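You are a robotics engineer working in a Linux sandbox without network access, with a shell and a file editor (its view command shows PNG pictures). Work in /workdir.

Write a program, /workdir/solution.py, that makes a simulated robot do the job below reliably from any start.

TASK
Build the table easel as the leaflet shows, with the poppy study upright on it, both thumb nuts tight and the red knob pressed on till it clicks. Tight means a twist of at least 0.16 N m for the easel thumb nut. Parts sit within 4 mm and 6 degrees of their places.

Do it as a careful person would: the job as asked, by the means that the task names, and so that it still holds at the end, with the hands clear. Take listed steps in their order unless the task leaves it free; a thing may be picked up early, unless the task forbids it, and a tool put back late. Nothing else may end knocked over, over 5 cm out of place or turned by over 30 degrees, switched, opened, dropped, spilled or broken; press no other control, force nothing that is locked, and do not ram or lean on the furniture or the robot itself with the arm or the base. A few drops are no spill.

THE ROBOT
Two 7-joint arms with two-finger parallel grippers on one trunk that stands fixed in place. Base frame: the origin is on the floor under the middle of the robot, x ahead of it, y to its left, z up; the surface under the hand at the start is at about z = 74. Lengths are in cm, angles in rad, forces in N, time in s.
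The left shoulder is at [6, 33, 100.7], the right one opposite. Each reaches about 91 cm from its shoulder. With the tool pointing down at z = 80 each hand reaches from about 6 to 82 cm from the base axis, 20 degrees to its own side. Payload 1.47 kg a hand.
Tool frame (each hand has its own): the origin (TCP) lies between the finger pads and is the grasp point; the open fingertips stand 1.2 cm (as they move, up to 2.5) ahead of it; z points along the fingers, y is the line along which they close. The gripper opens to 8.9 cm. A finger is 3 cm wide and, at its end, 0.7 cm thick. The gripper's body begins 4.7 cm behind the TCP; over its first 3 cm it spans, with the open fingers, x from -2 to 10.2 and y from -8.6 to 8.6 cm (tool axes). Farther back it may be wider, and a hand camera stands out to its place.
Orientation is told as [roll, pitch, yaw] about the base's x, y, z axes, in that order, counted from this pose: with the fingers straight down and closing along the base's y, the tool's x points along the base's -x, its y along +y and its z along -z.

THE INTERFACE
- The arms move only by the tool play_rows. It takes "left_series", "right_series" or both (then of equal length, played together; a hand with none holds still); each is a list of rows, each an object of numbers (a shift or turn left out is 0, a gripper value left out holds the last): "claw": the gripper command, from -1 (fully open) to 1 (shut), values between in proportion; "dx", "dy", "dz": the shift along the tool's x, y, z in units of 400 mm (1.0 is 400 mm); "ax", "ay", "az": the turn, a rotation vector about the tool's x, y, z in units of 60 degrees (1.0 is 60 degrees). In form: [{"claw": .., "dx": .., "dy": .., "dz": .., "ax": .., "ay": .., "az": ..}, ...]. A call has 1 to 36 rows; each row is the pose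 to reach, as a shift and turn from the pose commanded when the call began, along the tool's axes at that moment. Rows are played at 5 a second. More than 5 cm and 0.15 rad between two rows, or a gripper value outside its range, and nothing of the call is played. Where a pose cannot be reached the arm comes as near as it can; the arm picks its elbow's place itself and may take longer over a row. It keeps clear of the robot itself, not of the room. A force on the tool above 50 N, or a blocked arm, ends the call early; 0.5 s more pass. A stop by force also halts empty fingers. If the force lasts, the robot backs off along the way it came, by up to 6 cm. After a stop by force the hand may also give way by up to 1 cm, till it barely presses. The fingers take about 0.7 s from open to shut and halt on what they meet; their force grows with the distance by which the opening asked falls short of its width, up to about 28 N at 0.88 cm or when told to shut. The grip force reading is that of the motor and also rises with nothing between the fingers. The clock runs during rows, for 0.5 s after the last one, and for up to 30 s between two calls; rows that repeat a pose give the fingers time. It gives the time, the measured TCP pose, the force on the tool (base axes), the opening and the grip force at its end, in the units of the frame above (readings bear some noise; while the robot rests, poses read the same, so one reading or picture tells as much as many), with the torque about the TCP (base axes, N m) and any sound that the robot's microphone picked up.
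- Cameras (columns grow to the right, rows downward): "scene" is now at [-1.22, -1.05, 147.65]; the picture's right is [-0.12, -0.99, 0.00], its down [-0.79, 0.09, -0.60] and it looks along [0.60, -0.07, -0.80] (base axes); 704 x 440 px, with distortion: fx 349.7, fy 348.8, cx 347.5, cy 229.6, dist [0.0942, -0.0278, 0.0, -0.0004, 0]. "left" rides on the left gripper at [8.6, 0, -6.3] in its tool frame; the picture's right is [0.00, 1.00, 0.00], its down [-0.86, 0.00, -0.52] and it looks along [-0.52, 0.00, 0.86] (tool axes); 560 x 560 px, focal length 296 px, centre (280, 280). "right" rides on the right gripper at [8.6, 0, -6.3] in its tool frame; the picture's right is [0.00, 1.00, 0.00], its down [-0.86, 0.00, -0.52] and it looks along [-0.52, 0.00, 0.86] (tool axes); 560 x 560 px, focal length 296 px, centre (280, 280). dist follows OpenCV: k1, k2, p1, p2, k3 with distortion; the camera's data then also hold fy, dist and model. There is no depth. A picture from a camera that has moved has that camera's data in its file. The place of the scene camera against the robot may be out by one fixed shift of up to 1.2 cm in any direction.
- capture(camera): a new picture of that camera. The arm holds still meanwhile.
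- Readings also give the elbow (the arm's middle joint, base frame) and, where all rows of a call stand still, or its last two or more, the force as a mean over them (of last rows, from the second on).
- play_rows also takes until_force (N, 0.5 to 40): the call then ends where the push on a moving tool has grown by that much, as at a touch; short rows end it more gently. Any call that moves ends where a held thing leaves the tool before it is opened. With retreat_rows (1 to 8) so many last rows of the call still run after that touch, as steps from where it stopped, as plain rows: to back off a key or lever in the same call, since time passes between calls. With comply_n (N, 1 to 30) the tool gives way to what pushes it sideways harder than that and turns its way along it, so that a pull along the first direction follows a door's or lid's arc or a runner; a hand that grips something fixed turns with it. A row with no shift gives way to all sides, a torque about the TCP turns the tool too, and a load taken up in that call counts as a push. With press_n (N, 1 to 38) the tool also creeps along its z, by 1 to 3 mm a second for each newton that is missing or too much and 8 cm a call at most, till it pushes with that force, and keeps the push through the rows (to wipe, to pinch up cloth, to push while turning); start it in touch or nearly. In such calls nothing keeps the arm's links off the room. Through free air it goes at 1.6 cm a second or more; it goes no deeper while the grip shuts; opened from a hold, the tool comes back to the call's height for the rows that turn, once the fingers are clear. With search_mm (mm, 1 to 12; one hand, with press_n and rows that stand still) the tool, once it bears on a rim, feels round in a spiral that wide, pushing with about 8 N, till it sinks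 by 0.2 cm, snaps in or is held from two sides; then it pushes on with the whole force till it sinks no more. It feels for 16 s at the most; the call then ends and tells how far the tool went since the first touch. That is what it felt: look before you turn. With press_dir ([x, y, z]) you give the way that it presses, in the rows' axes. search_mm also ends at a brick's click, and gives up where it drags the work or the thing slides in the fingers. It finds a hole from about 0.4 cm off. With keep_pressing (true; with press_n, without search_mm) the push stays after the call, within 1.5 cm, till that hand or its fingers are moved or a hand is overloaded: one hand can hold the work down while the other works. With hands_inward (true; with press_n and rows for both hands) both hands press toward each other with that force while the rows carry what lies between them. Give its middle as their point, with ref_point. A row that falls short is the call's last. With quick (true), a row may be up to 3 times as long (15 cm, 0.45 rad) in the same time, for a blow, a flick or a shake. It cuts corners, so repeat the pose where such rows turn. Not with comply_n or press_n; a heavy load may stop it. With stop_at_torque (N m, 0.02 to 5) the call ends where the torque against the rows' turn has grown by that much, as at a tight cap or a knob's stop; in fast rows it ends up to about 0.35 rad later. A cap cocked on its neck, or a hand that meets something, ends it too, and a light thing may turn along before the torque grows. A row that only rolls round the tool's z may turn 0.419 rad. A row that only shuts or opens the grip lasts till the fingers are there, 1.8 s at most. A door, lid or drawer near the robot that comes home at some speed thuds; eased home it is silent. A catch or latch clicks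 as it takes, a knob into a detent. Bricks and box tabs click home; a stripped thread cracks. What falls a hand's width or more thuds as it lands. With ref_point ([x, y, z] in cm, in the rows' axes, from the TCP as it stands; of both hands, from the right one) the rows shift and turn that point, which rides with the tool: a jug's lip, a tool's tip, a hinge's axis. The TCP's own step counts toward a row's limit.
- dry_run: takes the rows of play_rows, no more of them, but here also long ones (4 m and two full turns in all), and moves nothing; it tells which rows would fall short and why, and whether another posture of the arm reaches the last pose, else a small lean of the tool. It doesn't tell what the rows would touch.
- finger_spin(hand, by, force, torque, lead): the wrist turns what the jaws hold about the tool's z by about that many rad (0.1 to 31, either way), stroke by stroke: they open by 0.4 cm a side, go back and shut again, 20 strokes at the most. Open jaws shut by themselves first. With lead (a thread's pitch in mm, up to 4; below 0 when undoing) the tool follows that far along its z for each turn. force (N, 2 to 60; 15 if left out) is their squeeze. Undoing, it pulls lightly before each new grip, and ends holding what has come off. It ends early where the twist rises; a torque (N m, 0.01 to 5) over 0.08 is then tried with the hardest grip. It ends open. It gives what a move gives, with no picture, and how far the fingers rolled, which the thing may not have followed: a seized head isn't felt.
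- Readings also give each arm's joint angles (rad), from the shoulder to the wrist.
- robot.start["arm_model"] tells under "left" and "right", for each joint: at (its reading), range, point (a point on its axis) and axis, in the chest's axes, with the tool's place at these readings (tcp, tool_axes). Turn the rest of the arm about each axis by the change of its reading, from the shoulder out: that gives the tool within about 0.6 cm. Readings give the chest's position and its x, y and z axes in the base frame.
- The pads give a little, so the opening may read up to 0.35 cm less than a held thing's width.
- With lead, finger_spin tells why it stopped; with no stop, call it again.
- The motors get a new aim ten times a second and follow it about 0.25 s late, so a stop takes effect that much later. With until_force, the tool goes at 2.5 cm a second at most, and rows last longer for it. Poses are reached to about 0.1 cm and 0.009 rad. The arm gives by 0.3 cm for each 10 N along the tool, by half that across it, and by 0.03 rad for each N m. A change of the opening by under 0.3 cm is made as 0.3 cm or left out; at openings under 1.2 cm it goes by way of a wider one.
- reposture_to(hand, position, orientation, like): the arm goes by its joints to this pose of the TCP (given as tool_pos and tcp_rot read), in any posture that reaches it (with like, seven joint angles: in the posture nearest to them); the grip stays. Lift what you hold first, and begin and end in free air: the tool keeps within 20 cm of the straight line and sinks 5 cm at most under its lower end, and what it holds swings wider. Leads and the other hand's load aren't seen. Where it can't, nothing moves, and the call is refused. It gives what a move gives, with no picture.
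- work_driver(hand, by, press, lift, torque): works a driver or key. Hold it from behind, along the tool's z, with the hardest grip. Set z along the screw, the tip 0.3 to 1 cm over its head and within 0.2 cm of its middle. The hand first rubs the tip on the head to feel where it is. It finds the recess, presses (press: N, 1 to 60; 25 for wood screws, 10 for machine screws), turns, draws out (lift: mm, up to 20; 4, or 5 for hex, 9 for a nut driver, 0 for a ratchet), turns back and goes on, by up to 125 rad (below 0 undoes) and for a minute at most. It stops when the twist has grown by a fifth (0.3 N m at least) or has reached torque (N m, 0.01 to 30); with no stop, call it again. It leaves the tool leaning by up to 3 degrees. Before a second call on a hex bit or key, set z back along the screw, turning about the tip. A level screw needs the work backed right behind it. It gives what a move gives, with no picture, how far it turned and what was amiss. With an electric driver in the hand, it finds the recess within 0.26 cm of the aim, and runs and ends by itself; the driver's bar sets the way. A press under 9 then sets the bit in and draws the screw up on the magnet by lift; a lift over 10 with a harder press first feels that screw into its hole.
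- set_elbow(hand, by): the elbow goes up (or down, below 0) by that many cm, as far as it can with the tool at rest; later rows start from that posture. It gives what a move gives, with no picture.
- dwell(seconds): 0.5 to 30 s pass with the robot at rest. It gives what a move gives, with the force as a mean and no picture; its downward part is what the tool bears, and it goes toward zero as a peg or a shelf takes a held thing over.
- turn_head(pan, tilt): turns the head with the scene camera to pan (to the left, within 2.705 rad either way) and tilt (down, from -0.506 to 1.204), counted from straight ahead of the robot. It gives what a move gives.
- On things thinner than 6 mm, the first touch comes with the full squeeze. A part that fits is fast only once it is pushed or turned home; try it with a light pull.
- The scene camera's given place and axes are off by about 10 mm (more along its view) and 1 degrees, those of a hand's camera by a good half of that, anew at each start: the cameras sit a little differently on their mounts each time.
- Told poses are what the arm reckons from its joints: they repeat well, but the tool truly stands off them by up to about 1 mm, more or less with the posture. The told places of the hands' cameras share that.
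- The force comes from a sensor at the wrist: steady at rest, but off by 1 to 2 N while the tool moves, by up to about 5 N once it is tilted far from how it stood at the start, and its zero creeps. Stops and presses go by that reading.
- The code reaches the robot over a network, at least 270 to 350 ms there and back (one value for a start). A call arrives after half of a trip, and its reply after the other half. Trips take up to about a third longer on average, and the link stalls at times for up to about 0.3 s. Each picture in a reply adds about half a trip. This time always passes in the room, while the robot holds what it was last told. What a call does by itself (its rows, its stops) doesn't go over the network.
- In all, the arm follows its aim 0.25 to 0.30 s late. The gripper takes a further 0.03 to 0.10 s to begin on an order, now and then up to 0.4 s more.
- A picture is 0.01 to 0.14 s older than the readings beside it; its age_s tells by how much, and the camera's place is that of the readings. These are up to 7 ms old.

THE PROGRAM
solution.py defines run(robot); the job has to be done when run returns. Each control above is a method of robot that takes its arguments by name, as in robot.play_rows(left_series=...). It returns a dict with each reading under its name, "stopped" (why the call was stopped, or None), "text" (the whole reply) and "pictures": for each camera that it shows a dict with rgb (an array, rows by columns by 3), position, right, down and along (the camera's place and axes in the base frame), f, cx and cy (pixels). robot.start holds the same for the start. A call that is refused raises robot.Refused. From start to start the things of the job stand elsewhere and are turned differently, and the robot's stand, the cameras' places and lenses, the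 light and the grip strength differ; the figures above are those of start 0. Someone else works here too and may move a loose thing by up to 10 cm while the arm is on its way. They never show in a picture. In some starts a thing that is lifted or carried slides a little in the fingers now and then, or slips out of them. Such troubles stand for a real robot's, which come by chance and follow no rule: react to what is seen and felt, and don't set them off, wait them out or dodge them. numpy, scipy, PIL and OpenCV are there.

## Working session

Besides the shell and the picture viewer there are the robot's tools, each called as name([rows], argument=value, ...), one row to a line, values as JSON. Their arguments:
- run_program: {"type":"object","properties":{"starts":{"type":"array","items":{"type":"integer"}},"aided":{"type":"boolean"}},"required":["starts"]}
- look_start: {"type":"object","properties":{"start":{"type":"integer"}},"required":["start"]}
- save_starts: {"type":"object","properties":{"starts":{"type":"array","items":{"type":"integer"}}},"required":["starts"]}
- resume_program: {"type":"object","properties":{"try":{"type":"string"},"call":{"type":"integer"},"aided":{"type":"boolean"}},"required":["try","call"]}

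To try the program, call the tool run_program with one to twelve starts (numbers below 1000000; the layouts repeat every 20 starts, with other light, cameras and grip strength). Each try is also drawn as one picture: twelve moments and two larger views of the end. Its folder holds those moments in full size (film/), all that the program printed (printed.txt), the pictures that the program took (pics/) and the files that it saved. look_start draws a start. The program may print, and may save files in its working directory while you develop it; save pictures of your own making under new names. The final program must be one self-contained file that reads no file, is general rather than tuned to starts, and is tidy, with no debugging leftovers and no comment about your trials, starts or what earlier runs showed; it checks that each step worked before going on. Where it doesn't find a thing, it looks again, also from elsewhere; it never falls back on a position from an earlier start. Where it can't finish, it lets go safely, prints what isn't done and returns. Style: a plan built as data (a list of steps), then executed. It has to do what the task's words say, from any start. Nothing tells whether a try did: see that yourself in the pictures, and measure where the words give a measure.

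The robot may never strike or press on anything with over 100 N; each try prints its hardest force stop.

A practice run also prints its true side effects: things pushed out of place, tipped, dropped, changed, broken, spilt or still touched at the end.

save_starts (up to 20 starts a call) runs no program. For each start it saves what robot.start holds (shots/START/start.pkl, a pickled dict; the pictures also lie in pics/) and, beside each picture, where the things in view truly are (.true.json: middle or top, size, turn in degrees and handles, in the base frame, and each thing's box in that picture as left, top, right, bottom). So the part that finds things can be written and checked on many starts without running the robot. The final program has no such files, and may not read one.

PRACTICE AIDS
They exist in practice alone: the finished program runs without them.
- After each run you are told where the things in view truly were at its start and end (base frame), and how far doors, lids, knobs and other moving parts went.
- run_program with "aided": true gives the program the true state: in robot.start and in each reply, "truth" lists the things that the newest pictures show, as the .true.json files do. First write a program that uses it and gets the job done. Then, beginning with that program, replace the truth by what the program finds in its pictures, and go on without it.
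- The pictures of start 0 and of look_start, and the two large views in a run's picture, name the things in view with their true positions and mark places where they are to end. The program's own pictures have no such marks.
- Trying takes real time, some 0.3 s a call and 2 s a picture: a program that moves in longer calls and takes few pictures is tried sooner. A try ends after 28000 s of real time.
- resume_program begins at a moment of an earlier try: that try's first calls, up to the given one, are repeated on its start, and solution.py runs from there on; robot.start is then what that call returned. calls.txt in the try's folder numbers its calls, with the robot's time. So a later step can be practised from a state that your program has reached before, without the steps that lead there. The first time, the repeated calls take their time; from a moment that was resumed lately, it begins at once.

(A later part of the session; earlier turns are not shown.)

```bash
cd /workdir && python3 - <<'E'
import glob,re,collections,numpy as np
d=collections.defaultdict(list)
for f in sorted(glob.glob('runs/01[6-9]_*/dbg.txt')+glob.glob('runs/02*/dbg.txt')):
    last={}
    for l in open(f):
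        m=re.search(r'seated (.*?) \[(.*?)\] share ([\d.]+) \S+ (\w+)',l)
        if m: last[m[1]]=(np.array(m[2].split(),float),float(m[3]),m[4],f.split('/')[1])
    for k,v in last.items(): d[k].append(v)
for k,v in d.items():
    v=[x for x in v if x[2]=='True' and x[1]>0.6]
    if not v: continue
    a=np.array([x[0] for x in v]); p=np.linalg.norm(a[:,:3],axis=1); r=np.linalg.norm(a[:,3:5] if k.split()[-1] in('washer','nut','knob','pot','beaker') else a[:,3:],axis=1)
    print(f'{k:16s} n={len(v)} mean',a.mean(0).round(3),'p top',np.sort(p)[-3:].round(2),'r top',np.sort(r)[-3:].round(3))
E
ls runs/020_start55; tail -60 runs/020_start55/printed.txt; cat src/g_scene.py
```

```text
right upright    n=23 mean [ 0.012  0.002 -0.032 -0.003 -0.    -0.003] p top [0.08 0.08 0.11] r top [0.014 0.015 0.022]
left upright     n=23 mean [-0.    -0.007 -0.041 -0.004  0.001 -0.001] p top [0.09 0.1  0.1 ] r top [0.023 0.024 0.029]
right brace      n=23 mean [ 0.002  0.016  0.018 -0.011  0.004  0.005] p top [0.06 0.06 0.08] r top [0.025 0.027 0.037]
left brace       n=23 mean [-0.006  0.014  0.016 -0.009 -0.002  0.01 ] p top [0.05 0.07 0.1 ] r top [0.021 0.022 0.033]
right pin        n=22 mean [ 0.012 -0.034 -0.006  0.002  0.     0.001] p top [0.19 0.21 0.35] r top [0.011 0.014 0.022]
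left pin         n=21 mean [ 0.009 -0.012  0.014  0.001  0.     0.002] p top [0.06 0.07 0.1 ] r top [0.014 0.016 0.019]
ledge            n=18 mean [ 0.013 -0.041 -0.058  0.047  0.005  0.001] p top [0.11 0.12 0.31] r top [0.065 0.073 0.082]
mast             n=18 mean [ 0.007 -0.002  0.015  0.006 -0.    -0.004] p top [0.06 0.07 0.08] r top [0.037 0.038 0.043]
cross rail       n=17 mean [-0.002 -0.015 -0.049  0.003 -0.     0.004] p top [0.09 0.09 0.14] r top [0.027 0.031 0.043]
right washer     n=17 mean [ 0.002 -0.014 -0.031 -0.     0.001  0.   ] p top [0.08 0.08 0.09] r top [0.009 0.009 0.011]
left washer      n=16 mean [ 0.018 -0.026 -0.044  0.002  0.005  0.   ] p top [0.1  0.12 0.22] r top [0.01  0.012 0.019]
right thumb nut  n=15 mean [ 0.007 -0.004 -0.031  0.007  0.004  0.   ] p top [0.06 0.06 0.07] r top [0.017 0.018 0.021]
left thumb nut   n=14 mean [ 0.018 -0.024 -0.041  0.005  0.012  0.   ] p top [0.08 0.08 0.12] r top [0.022 0.023 0.025]
poppy study      n=11 mean [ 0.04  -0.057 -0.025 -0.02  -0.001  0.002] p top [0.12 0.12 0.15] r top [0.023 0.025 0.027]
top clamp        n=11 mean [ 0.007 -0.034 -0.097 -0.056 -0.002  0.003] p top [0.12 0.12 0.13] r top [0.064 0.065 0.065]
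red knob         n=9 mean [ 0.017  0.007  0.053 -0.001  0.006  0.   ] p top [0.07 0.1  0.1 ] r top [0.011 0.011 0.022]
water pot        n=9 mean [ 0.002 -0.006 -0.011  0.     0.003 -0.   ] p top [0.03 0.04 0.05] r top [0.007 0.009 0.012]
brush beaker     n=9 mean [0.007 0.003 0.014 0.003 0.005 0.   ] p top [0.05 0.06 0.07] r top [0.011 0.011 0.013]
calls.txt
dbg.txt
film
film.png
log.pkl
pics
printed.txt
show.pkl
solution.py
state_base.pkl
state_brush_beaker.pkl
state_cross_rail.pkl
state_ledge.pkl
state_left_brace.pkl
state_left_pin.pkl
state_left_thumb_nut.pkl
state_left_upright.pkl
state_left_washer.pkl
state_mast.pkl
state_poppy_study.pkl
state_red_knob.pkl
state_right_brace.pkl
state_right_pin.pkl
state_right_thumb_nut.pkl
state_right_upright.pkl
state_right_washer.pkl
state_stock.pkl
state_top_clamp.pkl
state_water_pot.pkl
done up to brush beaker t 1295.0 wall 4150
# ---------------------------------------------------------------------------- the scene

class Chart:
    """Pictures laid onto level planes over the table: rows along x, columns along y. It counts the
    pictures that see each cell and those that show a colour there. The known boxes hide cells;
    of them, those that are alike may show that colour themselves."""
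    CELL, ORIGIN, SIZE = 0.3, np.array([12.0, -78.0]), (340, 430)

    def __init__(self, views, colour, heights, known, alike=None):
        total = np.zeros((len(heights), *self.SIZE, 2), np.float32)
        rows, columns = np.indices(self.SIZE, np.float32, sparse=True)
        for view in views:
            clear = view.clear_of(view.robot + known)
            shown = view.shows(colour) * (clear if alike is None else view.clear_of(view.robot + alike))
            layers = np.float32(np.dstack([shown, clear | shown]))
            lens = np.array([[view.f, 0, view.centre[0]], [0, view.f, view.centre[1]], [0, 0, 1]])
            for level, height in zip(total, heights):
                warp = lens @ inv(view.T)[:3] @ [[0, self.CELL, self.ORIGIN[0]],
                                                 [self.CELL, 0, self.ORIGIN[1]],
                                                 [0, 0, TABLE + height], [0, 0, 1]]
                ahead = warp[2, 0] * columns + warp[2, 2] > -warp[2, 1] * rows
                cv2.accumulate(cv2.warpPerspective(layers, warp, self.SIZE[::-1],
                                                   flags=cv2.INTER_LINEAR | cv2.WARP_INVERSE_MAP),
                               level, np.uint8(ahead))
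        self.hits, self.sights = total[..., 0], total[..., 1]
        self.seen = self.sights[0] > 0.5
        self.share = self.hits[0] / (self.sights[0] + 0.2)

    @classmethod
    def cells(cls, points):
        return np.int32(np.round((np.asarray(points)[..., :2] - cls.ORIGIN) / cls.CELL))

    @classmethod
    def stamp(cls, boxes, reach):
        """The boxes' footprint, in a square of cells about the origin."""
        mask = np.zeros((2 * reach + 1,) * 2, np.uint8)
        for corners in boxes.corners():
            points = np.int32(np.round((corners[:, 1::-1] / cls.CELL + reach) * 8))
            cv2.fillConvexPoly(mask, cv2.convexHull(points), 1, shift=3)
        return mask

    def matches(self, boxes, turn_of_symmetry, allowed, count):
        """The likeliest poses of a footprint that has this colour inside and another round it."""
        radius = np.linalg.norm(boxes.corners()[..., :2], axis=2).max()
        yaws = np.arange(0, turn_of_symmetry, max(min(0.9 / radius, 0.26), 0.08))
        scores, stamps = [], [self.stamp(boxes.at(turn(Z, yaw)), int(radius / self.CELL) + 6)
                              for yaw in yaws]
        for inside in stamps:
            rim = (cv2.dilate(inside, np.ones((9, 9))) - cv2.dilate(inside, np.ones((3, 3))))
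            scores.append(cv2.filter2D(self.share, -1, np.float32(inside / inside.sum()
                                                                  - rim / rim.sum())))
        best, which = np.max(scores, 0) * allowed, np.argmax(scores, 0)
        found = []
        while len(found) < count and best.max() > max([0.2] + [0.6 * f[1] for f in found]):
            cell = np.unravel_index(best.argmax(), best.shape)
            x, y = self.ORIGIN + self.CELL * np.array(cell)
            found.append((shift(x, y, TABLE) @ turn(Z, yaws[which[cell]]), best[cell]))
            taken = np.argwhere(ndimage.binary_dilation(stamps[which[cell]], iterations=4))
            taken = np.clip(taken + cell - len(stamps[0]) // 2, 0, np.array(self.SIZE) - 1)
            best[tuple(taken.T)] = 0
        return found


class Cloud:
    """The room over the table, rated for holding an unknown thing of some colour."""
    HEIGHTS = np.arange(0.3, 27, 0.6)
    SCALE = np.array([Chart.CELL, Chart.CELL, 0.6])
    ORIGIN = np.r_[Chart.ORIGIN, TABLE - 0.3]

    def __init__(self, views, colour, known, alike, allowed):
        chart = Chart(views, colour, self.HEIGHTS, known, alike)
        share = np.moveaxis(chart.hits / (chart.sights + 0.7), 0, 2) ** 2 * allowed[..., None]
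        self.share = np.pad(share, ((0, 0), (0, 0), (1, 0)), constant_values=-1)
        self.random = np.random.default_rng(2)

    def likeness(self, points, axes, middles):
        """How well the inner half of the points lies in the colour and the outer half beside it."""
        cells = np.rint((points @ axes.transpose(0, 2, 1) + middles[:, None] - self.ORIGIN) / self.SCALE)
        cells = np.clip(np.int32(cells), 0, np.array(self.share.shape) - 1)
        inner, outer = np.split(self.share[tuple(np.moveaxis(cells, 2, 0))], 2, 1)
        return inner.mean(1) - np.maximum(outer, 0).mean(1) - 0.004 * (middles[:, 2] - TABLE)

    def matches(self, kind, count):
        """The likeliest distinct poses of a kind of thing, each with its likeness."""
        random, body, n = self.random, kind.shape.body, 1200
        points = kind.middle + (kind.half + 1.3) * random.uniform(-1, 1, (6000, 3))
        outside = (abs((points[:, None, None] - body.middle[:, None]) @ body.axes)[:, :, 0]
                   - body.half).max(2).min(1)
        inner, outer = points[outside < 0][:70], points[(outside > 0.5) & (outside < 1.3)]
        points = np.vstack([inner, outer[:len(inner)]]) - kind.middle
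        cells = np.argwhere(self.share > max(0.4 * self.share.max(), 0.1))
        if not len(cells):
            return []
        weight = self.share[tuple(cells.T)] ** 3 * np.exp(-cells[:, 2] / 20.0)
        middles = self.ORIGIN + self.SCALE * random.choice(cells, n, p=weight / weight.sum())
        axes = Rotation.from_quat(random.normal(size=(n, 4))).as_matrix()
        score = self.likeness(points, axes, middles)
        for k, size in enumerate(np.geomspace(1.5, 0.12, 70)):
            turns = Rotation.from_rotvec(random.normal(size=middles.shape) * size * 1.5 * kind.swing)
            tried = axes @ turns.as_matrix(), middles + random.normal(size=middles.shape) * size / 2
            new = self.likeness(points, *tried)
            better = new > score
            axes[better], middles[better], score[better] = tried[0][better], tried[1][better], new[better]
            order = np.argsort(-score)[:n if k < 30 else 300]
            axes, middles, score = axes[order], middles[order], score[order]
        found = []
        for R, middle, likeness in zip(axes, middles, score):
            T = pose(middle, R) @ pose(-kind.middle)
            if (len(found) < count and likeness > 0.6 * score[0]
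                    and not any(kind.like(T, other, 1.2, 0.5) for other, _ in found)):
                found.append((T, np.sqrt(max(likeness, 0))))
        return found


class Thing:
    """One thing. Its guess is the pose of a pivot on its carrier (a hand, the base or, with
    None, the room), and the offset leads from that pivot to the thing's own frame."""
    LIFT = 8 * Z

    def __init__(self, kind):
        self.kind, self.shape = kind, kind.shape
        self.carrier, self.guess, self.offset = None, None, SAME
        self.level = True         # whether it is known to lie level
        self.exit = self.LIFT     # the way by which it comes free
        self.seat = None
        self.makeshifts = []
        self.misses = collections.Counter()

    @property
    def chain(self):
        return (self.carrier.chain if self.carrier else []) + [self.guess, self.offset]

    @property
    def local(self):
        return self.guess.T @ self.offset

    @property
    def T(self):
        return resolve(self.chain)[0]

    def set(self, local, carrier=None, pivot=None, level=True):
        """Without a pivot it gets one under its middle if it lies level, else one at its middle."""
        if pivot is None and level:
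            boxes = self.shape.body.at(local)
            pivot = shift(*boxes.middle[0, :2], (boxes.middle - boxes.extent())[:, 2].min())
        elif pivot is None:
            pivot = local @ pose(self.kind.middle)
        self.carrier, self.guess, self.offset = carrier, Guess(pivot), inv(pivot) @ local
        self.level, self.exit = level, self.LIFT
        if not carrier:
            self.makeshifts = self.kind.makeshifts(local)

    def doubt(self, wide=1.0):
        """Opens the guess to a new fit, as far as the thing can have moved where it is."""
        if isinstance(self.carrier, Arm):
            self.guess.doubt((0.1 * wide, 0.07, 0.08 * wide), (0.012, 0.021 * wide - 0.009, 0.012), 0)
        elif self.carrier:
            self.guess.doubt((0.05 * wide, 0.05 * wide, 0.08 * wide), 0.022, 0.8)
        elif self.level:
            self.guess.doubt((0.15 * wide, 0.15 * wide, 0.04),
                             (0.003, 0.003, 0.4 * wide * min(self.kind.swing.min(), 0.2)),
                             (1, 1, 0, 0, 0, 1))
        else:
            self.guess.doubt(0.08 * wide, 0.2 * wide * self.kind.swing)


AS_USUAL, ON_ANY_SIDE, ANYHOW = range(3)    # how a thing that is sought may lie


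class Scene:
    """What is known about the table and the things on it."""
    STOCK = ("base", "leaflet", "stand", "study", "tray", "pin", "pin", "washer", "washer", "ledge",
             "rail", "upright", "upright", "mast", "clamp", "brace", "brace", "pot", "beaker",
             "knob", "nut", "nut")
    SURE = 0.72    # the share of a thing's edges that leaves no doubt about it

    def __init__(self):
        self.things = [Thing(KINDS[name]) for name in self.STOCK]
        self.base = self.things[0]
        self.top = np.ones(Chart.SIZE, bool)
        self.bare = np.zeros(Chart.SIZE, bool)
        self.near_edge = 15.0

    def room(self):
        """The table, the wall behind it, the clutter on its far left and the side wall."""
        edge = self.near_edge
        return Boxes.of(((edge - 1, -78, 60), (120, 130, TABLE)),
                        ((edge + 70, -99, 60), (130, 130, 200)),
                        ((edge + 35, 50, 60), (120, 130, 102)), ((-50, -140, 60), (130, -90, 200)))

    def loose(self):
        """The parts that are not yet built in."""
        return [t for t in self.known() if t.kind.grips and t is not self.base and not t.carrier]

    def movable(self):
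        """The loose parts that need no holder to stand in."""
        return [t for t in self.loose() if not self.slots(t.kind)]

    def slots(self, kind):
        """The poses in which holders take a kind of part."""
        return [holder.T @ offset for holder in self.known()
                for name, offset in HOLDERS.get(holder.kind.name, []) if name == kind.name]

    def riders(self):
        return [t for t in self.things if t.carrier is self.base]

    def every(self, name):
        return [t for t in self.things if t.kind.name == name]

    def known(self, without=()):
        """The things whose place is known, but for some and what rides on those."""
        return [t for t in self.things if t.guess and not {t, t.carrier or t} & set(without)]

    def boxes(self, without=(), which="hull"):
        return Boxes.join(getattr(t.shape, which).at(t.T) for t in self.known(without))

    def sightings(self, thing, views):
        cores = Boxes.join(t.shape.core.at(t.T) for t in self.known() if t is not thing)
        return [Sighting(view, thing.shape, thing.chain, view.robot + cores) for view in views]

    def measure(self, views, things, earlier=(), adjust=True):
        """Fits the things to the views and to earlier sightings of them, and gives the new
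        sightings of each. A thing that they do not bear out is sought within wider bounds.
        Between several views the hands' poses are adjusted as well."""
        drifts = list({view.drift: None for view in views + [s.view for s in earlier]})
        drifts = drifts * (adjust and len(drifts) > 1)
        guesses, bounds, results = [t.guess for t in things] + drifts, np.ones(len(things)), []
        before = [g.T for g in guesses]
        wanted = np.array([self.SURE + 0.12 * isinstance(t.carrier, Arm) for t in things])
        counts = np.array([sum(map(len, self.sightings(thing, views))) for thing in things])
        for _ in range(3):
            for guess, T in zip(guesses, before):
                guess.T = T
            for thing, wide in zip(things, bounds):
                thing.doubt(wide)
            for drift in drifts:
                drift.doubt(*DRIFT, 0)
            seen = [self.sightings(thing, views) for thing in things]
            rough = [(v.drift, 4 * v.drift.cov) for v in views if v.drift in drifts]
            rough += [(thing.guess, thing.guess.cov) for thing in things[::-1]]
            fit(sum(seen, list(earlier)), guesses, rough)
            LOG("measured", [(t.kind.name, [len(x) for x in s], round(support(s), 2)) for t, s in zip(things, seen)], bounds.max(), SHOW(views, sum(seen, [])))
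            shares = np.array([support(s, 0.85 * count) for s, count in zip(seen, counts)])
            shares = np.where(counts < 15, wanted, shares)
            merit = shares.sum() - 0.06 * np.log(bounds).sum()
            results.append((merit, seen, [g.T for g in guesses]))
            if (shares >= wanted).all():
                break
            bounds = bounds * np.where(shares < wanted, 3, 1)
        _, seen, poses = max(results, key=lambda result: result[0])
        for guess, T in zip(guesses, poses):
            guess.T = T
        return seen

    def confirms(self, views, thing):
        """Measures one thing; if the views do not bear it out, its guess stays as it was."""
        before = thing.guess.T
        seen = self.measure(views, [thing], adjust=False)[0]
        distance, angle = gap(before, thing.guess.T)
        jump = distance + angle * thing.kind.half.max()
        if jump < 2 and support(seen) > (0.55 if jump < 0.7 else 0.68):
            return True
        thing.guess.T = before
        return False

    def chart_table(self, views):
        """Finds the table top and the room on it that nothing unknown takes up."""
        chart = Chart(views, "table", [0], self.boxes().grown(0.5))
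        bare = chart.share > 0.35
        rows = np.flatnonzero(bare.sum(1) > 0.5 * chart.seen.sum(1) + 20)
        self.near_edge = Chart.ORIGIN[0] + Chart.CELL * rows[0]
        depth = slice(rows[0], rows[0] + int(70 / Chart.CELL))
        columns = np.flatnonzero(bare[depth].sum(0) > 0.4 * chart.seen[depth].sum(0) + 10)
        self.top = np.zeros(Chart.SIZE, bool)
        self.top[depth, columns[0]:columns[-1] + 1] = True
        self.bare = self.top & ndimage.binary_closing(bare | ~chart.seen, iterations=2)

    def footprints(self, thing, rest, views):
        """Rough level poses of a thing, each with its likeness, among no other known things."""
        kind = thing.kind
        if kind.name == "leaflet":
            x, y = np.indices(Chart.SIZE) * Chart.CELL + Chart.ORIGIN[:, None, None]
            behind = (abs(x - self.base.T[0, 3] - 16) < 12) & (abs(y - self.base.T[1, 3]) < 20)
            askew = turn(Z, -PI / 2 - 0.3)
            foot = Boxes.of(((-21, 0, 0), (21, 3, 1))).at(askew)
            return [(T @ askew @ inv(rest), 1.0) for T, _ in
                    Chart(views, kind.colour, [0], Boxes()).matches(foot, 0.61, behind, 1)]
        boxes = kind.shape.body.at(rest)
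        height = (boxes.middle + boxes.extent())[:, 2].max()
        chart = Chart(views, kind.colour, [0.6 * height], self.boxes([thing]).grown(0.3))
        if kind.stands_round(rest):
            return chart.matches(boxes, 0.01, self.top, 3)
        spins = 2 if boxes.extent()[:, :2].max() > 2.4 else 8
        return [(T @ turn(Z, 2 * PI * k / spins), likeness)
                for T, likeness in chart.matches(boxes, PI, self.top, 3) for k in range(spins)]

    def lying(self, thing, views, rests, wide=1.0):
        """Guesses for a thing that lies on the table: (guess, offset, likeness, whether level)."""
        for rest in rests:
            size = thing.shape.body.at(rest).extent().max(0)[:2]
            for T, likeness in self.footprints(thing, rest, views):
                yield (Guess(T, (*wide * (0.4 + 0.03 * size), 0.02),
                             (0.002, 0.002, min(wide * 0.5 / size.max(), 0.2))), rest, likeness, True)

    def tumbled(self, thing, views):
        """The same for a thing that may lie anyhow, also on other things."""
        kind = thing.kind
        alike = Boxes.join(t.shape.hull.at(t.T) for t in self.known([thing])
                           if t.kind.colour in (kind.colour, "white"))
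        cloud = Cloud(views, kind.colour, self.boxes([thing]).grown(0.3), alike.grown(0.3), self.top)
        for T, likeness in cloud.matches(kind, 20):
            for axes in (T[:3, :3], kind.settled(T)):
                if axes is not None:
                    middle = pose(moved(T, kind.middle), axes)
                    yield Guess(middle, 0.4, kind.swing), pose(-kind.middle), likeness, False

    def find(self, thing, views, how=AS_USUAL, least=0.0):
        """Looks for a thing all over the table. It is taken as found if enough speaks for it, and
        at least the given share of its edges."""
        kind, cores, found = thing.kind, self.boxes([thing], "core"), [(0.0, 0.0, None)]
        group = [(kind.shape, SAME)] + [(KINDS[name].shape, offset)
                                        for name, offset in HOLDERS.get(kind.name, [])]

        def rate(guess, offset, likeness, level):
            seen = [Sighting(view, shape, [guess, offset @ place], view.robot + cores)
                    for view in views for shape, place in group]
            spread = guess.cov / 4
            fit(seen, [guess], [(guess, guess.cov)] + [(guess, spread)] * (not level))
            score = support(seen) + 0.6 * likeness + 0.4 * (marked(seen) - 0.5)
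            LOG("     ", kind.name, guess.T[:3, 3], (guess.T @ offset)[2, :3], level, likeness, support(seen), marked(seen), sum(map(len, seen)))
            return score - 0.05 * (not level), support(seen), (guess.T @ offset, level)

        rests, anyhow = kind.rests[:1] if how == AS_USUAL else kind.rests, how == ANYHOW
        sources = [self.lying(thing, views, rests), self.lying(thing, views, rests[:1], 2.5)]
        for source in sources + [self.tumbled(thing, views)] * (anyhow and thing is not self.base):
            found += itertools.starmap(rate, source)
            score, share, place = max(found, key=lambda entry: entry[0])
            if score > 0.95 and share > self.SURE + 0.08 * anyhow:
                break
        if score < 0.95 or share < least:
            return False
        thing.set(place[0], level=place[1])
        return True

    def calibrate(self, views):
        """Finds the base and, from its several views, how the cameras sit on the hands."""
        mounts = list({view.mount: None for view in views})
        start, best = [(m.T, m.cov) for m in mounts], (0.75, None, None)
        wide = Guess(cm=0.9, rad=(0.012, 0.012, 0.04)).cov
        for T, _ in self.footprints(self.base, SAME, views)[:2]:
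            for mount, (M, cov) in zip(mounts, start):
                mount.T, mount.home, mount.cov = M, M, cov
            self.base.guess = Guess(T, (1, 1, 0.02), (0.001, 0.001, 0.06))
            seen = [s for s in self.sightings(self.base, views) if len(s) > 40]
            slack = [Guess(cm=0.06, rad=0.002) for _ in seen]
            for s, guess in zip(seen, slack):
                s.chain = s.chain + [guess]
            fit(seen, [self.base.guess] + mounts + slack, [(guess, wide) for guess in slack])
            LOG("base", support(seen), [round(support([s]), 2) for s in seen])
            best = max(best, (support(seen), self.base.guess, [m.T for m in mounts]),
                       key=lambda entry: entry[0])
        _, self.base.guess, fitted = best
        for k, mount in enumerate(mounts):
            mount.T, mount.cov = (fitted[k], start[k][1] / 9) if fitted else start[k]
            mount.home = mount.T
        return fitted is not None

    def refine(self, views):
        """Adjusts the cameras and the larger wooden things to each other."""
        things = [t for t in self.known() if t.kind.colour in ("beech", "walnut") and t.level]
        for thing in things:
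            thing.guess.doubt((0.2, 0.2, 0.01), (0.001, 0.001, 0.02))
        links = {link: None for view in views for link in (view.drift, view.mount)}
        fit([s for t in things for s in self.sightings(t, views)],
            [t.guess for t in things] + list(links), reaches=(2.5, 1.8))

    def take_stock(self, views, how):
        """Looks for every thing whose place is not known."""
        for thing in self.things:
            if not thing.guess and self.find(thing, views, how):
                for name, offset in HOLDERS.get(thing.kind.name, []):
                    for rider in [t for t in self.every(name) if not t.guess][:1]:
                        rider.set(thing.T @ offset)

    def review(self, views, without):
        """Checks the things on the table against the views, and finds those that have moved."""
        for thing in self.known(without):
            if (not thing.carrier and thing.kind.name != "leaflet"
                    and in_view(self.sightings(thing, views)) and not self.confirms(views, thing)):
                LOG("review:", thing.kind.name, "is doubtful")
                self.find(thing, views, ANYHOW if thing.kind.grips else AS_USUAL, self.SURE)
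```

```bash
cd /workdir && python3 - <<'E'
from ed import *
sub('j_build.py','thing.kind.like(thing.local, step.seat, 0.4, 0.15)','thing.kind.like(thing.local, step.seat, 0.3, 0.12)')
E
cat src/h_motion.py | head -270; python3 mk.py; rm -rf src_022; cp -r src src_022; python3 -c "import ast;ast.parse(open('solution.py').read())"; tail -3 solution.py
```

```text
# ---------------------------------------------------------------------------- planning moves

@dataclass(eq=False)
class Stance:
    """How an arm meets a part: the tool's pose there, and its pose and posture on the approach."""
    arm: Arm
    grip: Grip
    T: np.ndarray
    hover: np.ndarray
    q: np.ndarray
    cost: float
    tag: int = 0

    def sweep(self):
        """The room that the arm takes from the approach to the part."""
        linkage, way = self.arm.linkage, self.hover[:3, 3] - self.T[:3, 3]
        q = np.vstack([self.q, linkage.follow(self.q[None], self.T[None])[0]])
        hand = hand_boxes(self.grip.width + 2 * self.grip.play)
        return linkage.links(q) + hand.at(along(self.T, way, np.linspace(0, 1, 4)))


def seconds(q, other):
    """About how long an arm takes between two postures."""
    return abs(q - other).max(-1) / 0.75


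class Mover:
    """Plans and makes the arms' moves through free air."""

    def __init__(self, robot, scene):
        self.scene = scene
        self.arms = [Arm(robot, "left"), Arm(robot, "right")]
        self.trunk = Boxes.of(((-12, -50, 60), (15, 50, 76)), ((-10, -9, 60), (6, 9, 160)), *(
            arm.linkage.shoulder + [(-8, -8, -27), (8, 8, 8)] for arm in self.arms))
        self.random = np.random.default_rng(1)

    def other(self, arm):
        return self.arms[arm is self.arms[0]]

    def obstacles(self, arm):
        return self.scene.room() + self.scene.boxes([arm.load])

    def postures(self, arm, tools, obstacles, way=None):
        """The easiest clear posture for each tool pose, and its cost: infinite if there is none.
        With a way, the posture is that for the pose shifted by it, and must lead back."""
        best, costs = np.zeros((len(tools), 7)), np.full(len(tools), np.inf)
        if not len(tools):
            return best, costs
        linkage = arm.linkage
        index, q = linkage.solve(tools)
        cost = np.zeros(len(index))
        for share in (0, 0.5, 1) if len(index) and way is not None else [0] * bool(len(index)):
            if share:
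                q, reached = linkage.follow(q, along(tools[index], way, [share])[:, 0], 5)
                cost[~reached] = np.inf
            room = linkage.gaps(q, obstacles)
            cost += np.where(room > 1, 0.05 * (3 - room), np.inf)
            cost += linkage.strain(q)[0] / (1 if way is None else 3)
        cost += 0.08 * seconds(q, arm.joints)
        for k in np.argsort(-cost):
            best[index[k]], costs[index[k]] = q[k], cost[k]
        return best, costs

    def stances(self, wishes, parts, way, things):
        """Stances for the wishes (arm, grip) on a part at any of its poses, coming from way and
        clear of the things' boxes. Each is tagged with the index of its pose."""
        room = self.scene.room() + self.trunk
        shares = np.linspace(0, 1, int(np.linalg.norm(way) / 2.5) + 2)
        clear = {}
        for grip in {grip: None for _, grip in wishes}:
            hand = hand_boxes(grip.width + 2 * grip.play) + hand_boxes(grip.width)[:4]
            tools = np.reshape(parts, (-1, 4, 4)) @ grip.T
            tags = np.flatnonzero((tools[:, 2, 2] < 0.05) & (hand.gaps(tools, room, 0.2) > 0.05))
            gaps = hand.gaps(along(tools[tags], way, shares), things, 1.3).reshape(-1, len(shares))
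            clear[grip] = [(tag, tools[tag], grip.cost + 1.5 * max(0.7 - gap.min(), 0))
                           for tag, gap in zip(tags, gaps) if gap.min() > 0.08 and gap[-1] > 0.6]
        found = []
        for arm in self.arms:
            options = [(grip, *entry) for who, grip in wishes if who is arm for entry in clear[grip]]
            q, costs = self.postures(arm, np.array([o[2] for o in options]),
                                     self.scene.room() + things, way)
            found += [Stance(arm, grip, T, pose(way) @ T, q[k], cost + costs[k], tag)
                      for k, (grip, tag, T, cost) in enumerate(options) if costs[k] < np.inf]
        return sorted(found, key=lambda stance: stance.cost)

    def gaps(self, arm, q, obstacles):
        """Tool poses for the postures, and the least gap between arm and obstacles in each."""
        tools = arm.linkage.forward(q)[0]
        return tools, np.minimum(arm.hand().gaps(tools, obstacles + self.trunk, 3.5),
                                 arm.linkage.gaps(q, obstacles, 3.5))

    def passable(self, arm, a, b, obstacles):
        """Whether the joints can go straight from one posture to another. The gap to the
        obstacles may be small near the ends and must be wide between them."""
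        tools, gaps = self.gaps(arm, np.linspace(a, b, int(abs(b - a).max() / 0.05) + 3), obstacles)
        gone = np.r_[0, np.cumsum(np.linalg.norm(np.diff(tools[:, :3, 3], axis=0), axis=1))]
        needed = np.minimum(gaps[0] + 0.15 * gone, gaps[-1] + 0.15 * (gone[-1] - gone))
        return (gaps > np.minimum(needed - np.clip(needed / 2, 0.05, 0.4), 3.2)).all()

    def raised(self, arm, q):
        """The posture, and the same with the hand higher up or drawn in."""
        T = arm.linkage.forward(q[None])[0][0]
        inward = unit((arm.linkage.shoulder - T[:3, 3]) * (1, 1, 0))
        ways = [7 * Z, 15 * Z + 4 * inward, 24 * Z + 12 * inward, 4 * Z - 12 * T[:3, 2],
                8 * Z + 12 * inward, -5 * T[:3, 2], 10 * Z + 8 * X]
        goals = np.array([pose(way) @ T for way in ways])
        others, reached = arm.linkage.follow(np.tile(q, (len(goals), 1)), goals, 10)
        return np.vstack([q, others[reached]])

    def exposure(self, arm, q):
        """For each posture, how near the load is to being carried off the table top: 0 to 1."""
        kind = arm.load.kind
        x, _, z, _ = (arm.linkage.forward(q)[0] @ arm.load.local @ np.r_[kind.middle, 1]).T
        margin = x - self.scene.near_edge - 0.4 * kind.half.max() - 0.25 * (z - TABLE)
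        return 1 / (1 + np.exp(margin / 2.5))

    def route(self, arm, q, obstacles):
        """The quickest clear list of postures that leads to q, or None. Loads stay over the
        table where they can."""
        linkage, random, n = arm.linkage, self.random, 90
        starts, ends = self.raised(arm, arm.joints), self.raised(arm, q)
        share = np.clip(random.uniform(-0.2, 1.2, (n, 1)) + random.normal(0, 0.3, (n, 7)), 0, 1)
        mixed = (1 - share) * random.choice(starts, n) + share * random.choice(ends, n)
        mixed[:, 1] -= random.uniform(0, 0.7, n)
        mixed[:, 0] += random.normal(0, 0.2, n)
        nodes = np.vstack([starts[1:], ends[1:], np.clip(mixed, linkage.low, linkage.high)])
        nodes = np.vstack([arm.joints, q, nodes[self.gaps(arm, nodes, obstacles)[1] > 2.5]])
        costs = 1.2 + seconds(nodes[:, None], nodes) + 0.05 * abs(nodes[:, None] - nodes).sum(2)
        if arm.load:
            middles = (nodes[:, None] + nodes).reshape(-1, 7) / 2
            risk = self.exposure(arm, middles).reshape(costs.shape)
            costs *= 1 + 2 * risk + risk.diagonal() + risk.diagonal()[:, None]
        passable = functools.cache(lambda a, b: self.passable(arm, nodes[a], nodes[b], obstacles))
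        for _ in range(400):
            lengths, onward = dijkstra(costs, indices=1, return_predecessors=True)
            if lengths[0] == np.inf:
                break
            route = [0]
            while route[-1] != 1:
                route.append(onward[route[-1]])
            closed = next((leg for leg in zip(route, route[1:]) if not passable(*leg)), None)
            if closed is None:
                return nodes[route[1:]]
            costs[closed] = costs[closed[::-1]] = np.inf
        return None

    def go(self, arm, goal, q):
        """Swings the arm to a pose and posture; tells whether there was a clear way."""
        route = self.route(arm, q, self.obstacles(arm) + self.other(arm).boxes())
        for stop in [] if route is None else route:
            arm.swing(stop, goal if np.array_equal(stop, q) else None)
        return route is not None

    def travel(self, arm, goal, q, needed=Boxes(), opening=WIDE_OPEN):
        """Takes the tool to the goal in posture q. The other arm makes way unless it is engaged;
        needed is further room that it must not take up. An empty hand travels wide open, or with
        the given opening where it would not fit otherwise."""
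        other = self.other(arm)
        self.withdraw(arm)
        fixed = self.obstacles(arm) + (other.boxes() if other.engaged else Boxes())
        if not arm.load and hand_boxes(WIDE_OPEN).at(goal).touch(fixed, 1.2):
            arm.set_fingers(min(opening, arm.opening))
        else:
            self.spread(arm)
        there = arm.linkage.links(q[None]) + arm.hand().at(goal)
        crowded = (there + needed).touch(other.boxes(), 2.5) and not other.engaged
        if crowded or not self.go(arm, goal, q):
            if not other.engaged:
                self.retire(other, there + needed)
            if there.touch(other.boxes()) or not self.go(arm, goal, q):
                raise NoWay(f"there is no clear way for the {arm.side} arm")
        self.spread(arm)

    def attempt_travel(self, arm, goal, q):
        """Travels if there is a way, and tells whether there was."""
        try:
            self.travel(arm, goal, q)
            return True
        except NoWay as trouble:
            LOG("no way:", trouble)
            return False

    def spread(self, arm):
        """Opens an empty hand wide, out of its camera's way, where there is room."""
        obstacles = self.obstacles(arm) + self.other(arm).boxes()
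        if not arm.load and not hand_boxes(WIDE_OPEN).at(arm.tool).touch(obstacles, 0.8):
            arm.set_fingers(WIDE_OPEN)

    def retire(self, arm, taken=Boxes(), first_try=True):
        """Takes an arm to its own side, out of the taken room; the other goes first if it bars
        the way."""
        self.withdraw(arm)
        spots = (32, 44, 108), (27, 58, 112), (15, 66, 116)
        for margin, (x, y, z) in itertools.product((2.5, 0.1), spots):
            spot = pose((x, np.sign(arm.linkage.shoulder[1]) * y, z), DOWN)
            if gap(spot, arm.tool)[0] < 3 and not arm.boxes().touch(taken, margin):
                return
            obstacles = self.obstacles(arm) + self.other(arm).boxes() + taken.grown(margin - 1)
            tools = np.array([spot @ turn(Z, k * PI / 6) for k in range(12)])
            q, costs = self.postures(arm, tools, obstacles)
            costs[arm.hand().gaps(tools, obstacles) < 1] = np.inf
            best = np.argmin(costs + 0.3 * seconds(q, arm.joints))
            if costs[best] < np.inf and self.go(arm, tools[best], q[best]):
                return
        if not first_try or self.other(arm).engaged:
            raise NoWay(f"the {arm.side} arm cannot make way")
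        self.retire(self.other(arm), first_try=False)
        self.withdraw(arm, 2.5)
        self.retire(arm, taken, False)

    def withdraw(self, arm, wanted=0.5):
        """Backs the hand out in a straight line, if it stands close to anything."""
        obstacles = self.obstacles(arm) + self.other(arm).boxes()
        now = arm.hand().at(arm.tool).clearance(obstacles).min()
        if now >= wanted:
            return
        back, inward = -arm.tool[:3, 2], unit((arm.linkage.shoulder - arm.tool[:3, 3]) * (1, 1, 0))
        lengths, options = np.arange(1.0, 21.0), []
        for rank, way in enumerate(unit([back, Z, back + Z, back + 0.5 * inward, Z + inward, inward])):
            tools = along(arm.tool, way, lengths)
            q, reached = arm.linkage.follow(np.tile(arm.joints, (len(tools), 1)), tools, 8)
            gaps, links = arm.hand().gaps(tools, obstacles), arm.linkage.gaps(q, obstacles)
            worst = np.minimum.accumulate(np.where(reached, np.minimum(gaps, links), -9))
            merit = np.minimum(gaps, 2.2) + 8 * np.minimum(worst - min(now, 0.25), 0)
            options += zip(merit - 0.03 * lengths - 0.1 * rank, tools)
        arm.move(max(options, key=lambda option: option[0])[1], step=2.5)

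    def crossed(self, arm, q, taken):
        """For each posture, whether the taken room lies between it and the arm's own side."""
        outward = -np.sign(arm.linkage.shoulder[1] * arm.linkage.axes[0, 2])
        swung = (q[:, None] - np.outer([0.15, 0.3, 0.5], [outward, 0.3, 0, 0, 0, 0, 0])).reshape(-1, 7)
        return self.gaps(arm, swung, taken)[1].reshape(-1, 3).min(1) < 2.5

    def viewpoint(self, arm, point, taken, flaw, reach=(15, 25), heights=(0.25, 1.15)):
        """A tool pose and posture from which the arm's camera sees a point, with the arm clear of
        the taken room. flaw(tool) rates what the picture would lack."""
        n, random = 800, self.random
        bearing, height = random.uniform(-PI, PI, n), random.uniform(*heights, n)
        out = np.column_stack([np.cos(bearing) * np.cos(height), np.sin(bearing) * np.cos(height),
                               np.sin(height)])
        sight = unit(random.normal(size=(n, 3)) * 0.12 - out)
        right = unit(np.cross(random.normal(size=(n, 3)) * 0.8 - Z, sight))
        cameras = np.tile(SAME, (n, 1, 1))
        cameras[:, :3] = np.stack([right, np.cross(sight, right), sight,
                                   point + out * random.uniform(*reach, (n, 1))], 2)
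        tools = np.vstack([[arm.tool], cameras @ inv(CAMERA)])
        obstacles = self.obstacles(arm) + taken
        hand = arm.hand() + hand_boxes(1.5)[:8]
        clear = (hand.gaps(tools, obstacles + self.trunk, 2.5) > 2.2) & (tools[:, 2, 2] < 0.1)
        here = clear[0] and not arm.linkage.links(arm.joints[None]).touch(obstacles, 1.5)
        tools = tools[1:][clear[1:]][:250]
        q, costs = self.postures(arm, tools, obstacles + taken.grown(1.5))
        costs += 0.3 + 0.05 * seconds(q, arm.joints) + 3 * self.crossed(arm, q, taken)
        costs += 2 * ((q[:, 5] < -1.1) & (tools[:, 2, 2] > -0.2))    # the robot shuns this posture
        options = [(costs[k] + flaw(tools[k]), tools[k], q[k])
                   for k in np.argsort(costs)[:30] if costs[k] < np.inf]
        options += [(flaw(arm.tool), arm.tool, None)] * bool(here)
        LOG("viewpoints", len(tools), len(options), np.sort([o[0] for o in options])[:3])
        return [option[1:] for option in sorted(options, key=lambda option: option[0])]

    def take_viewpoint(self, arm, *arguments, **options):
        """Goes to the best viewpoint that there is a way to; tells whether there was any."""
        return any(q is None or self.attempt_travel(arm, tool, q)
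                   for tool, q in self.viewpoint(arm, *arguments, **options)[:6])


    print("done up to", done, "t", robot.t, "wall", round(time.time() - robot.t0))
UNTIL=''
RESUME=''
```

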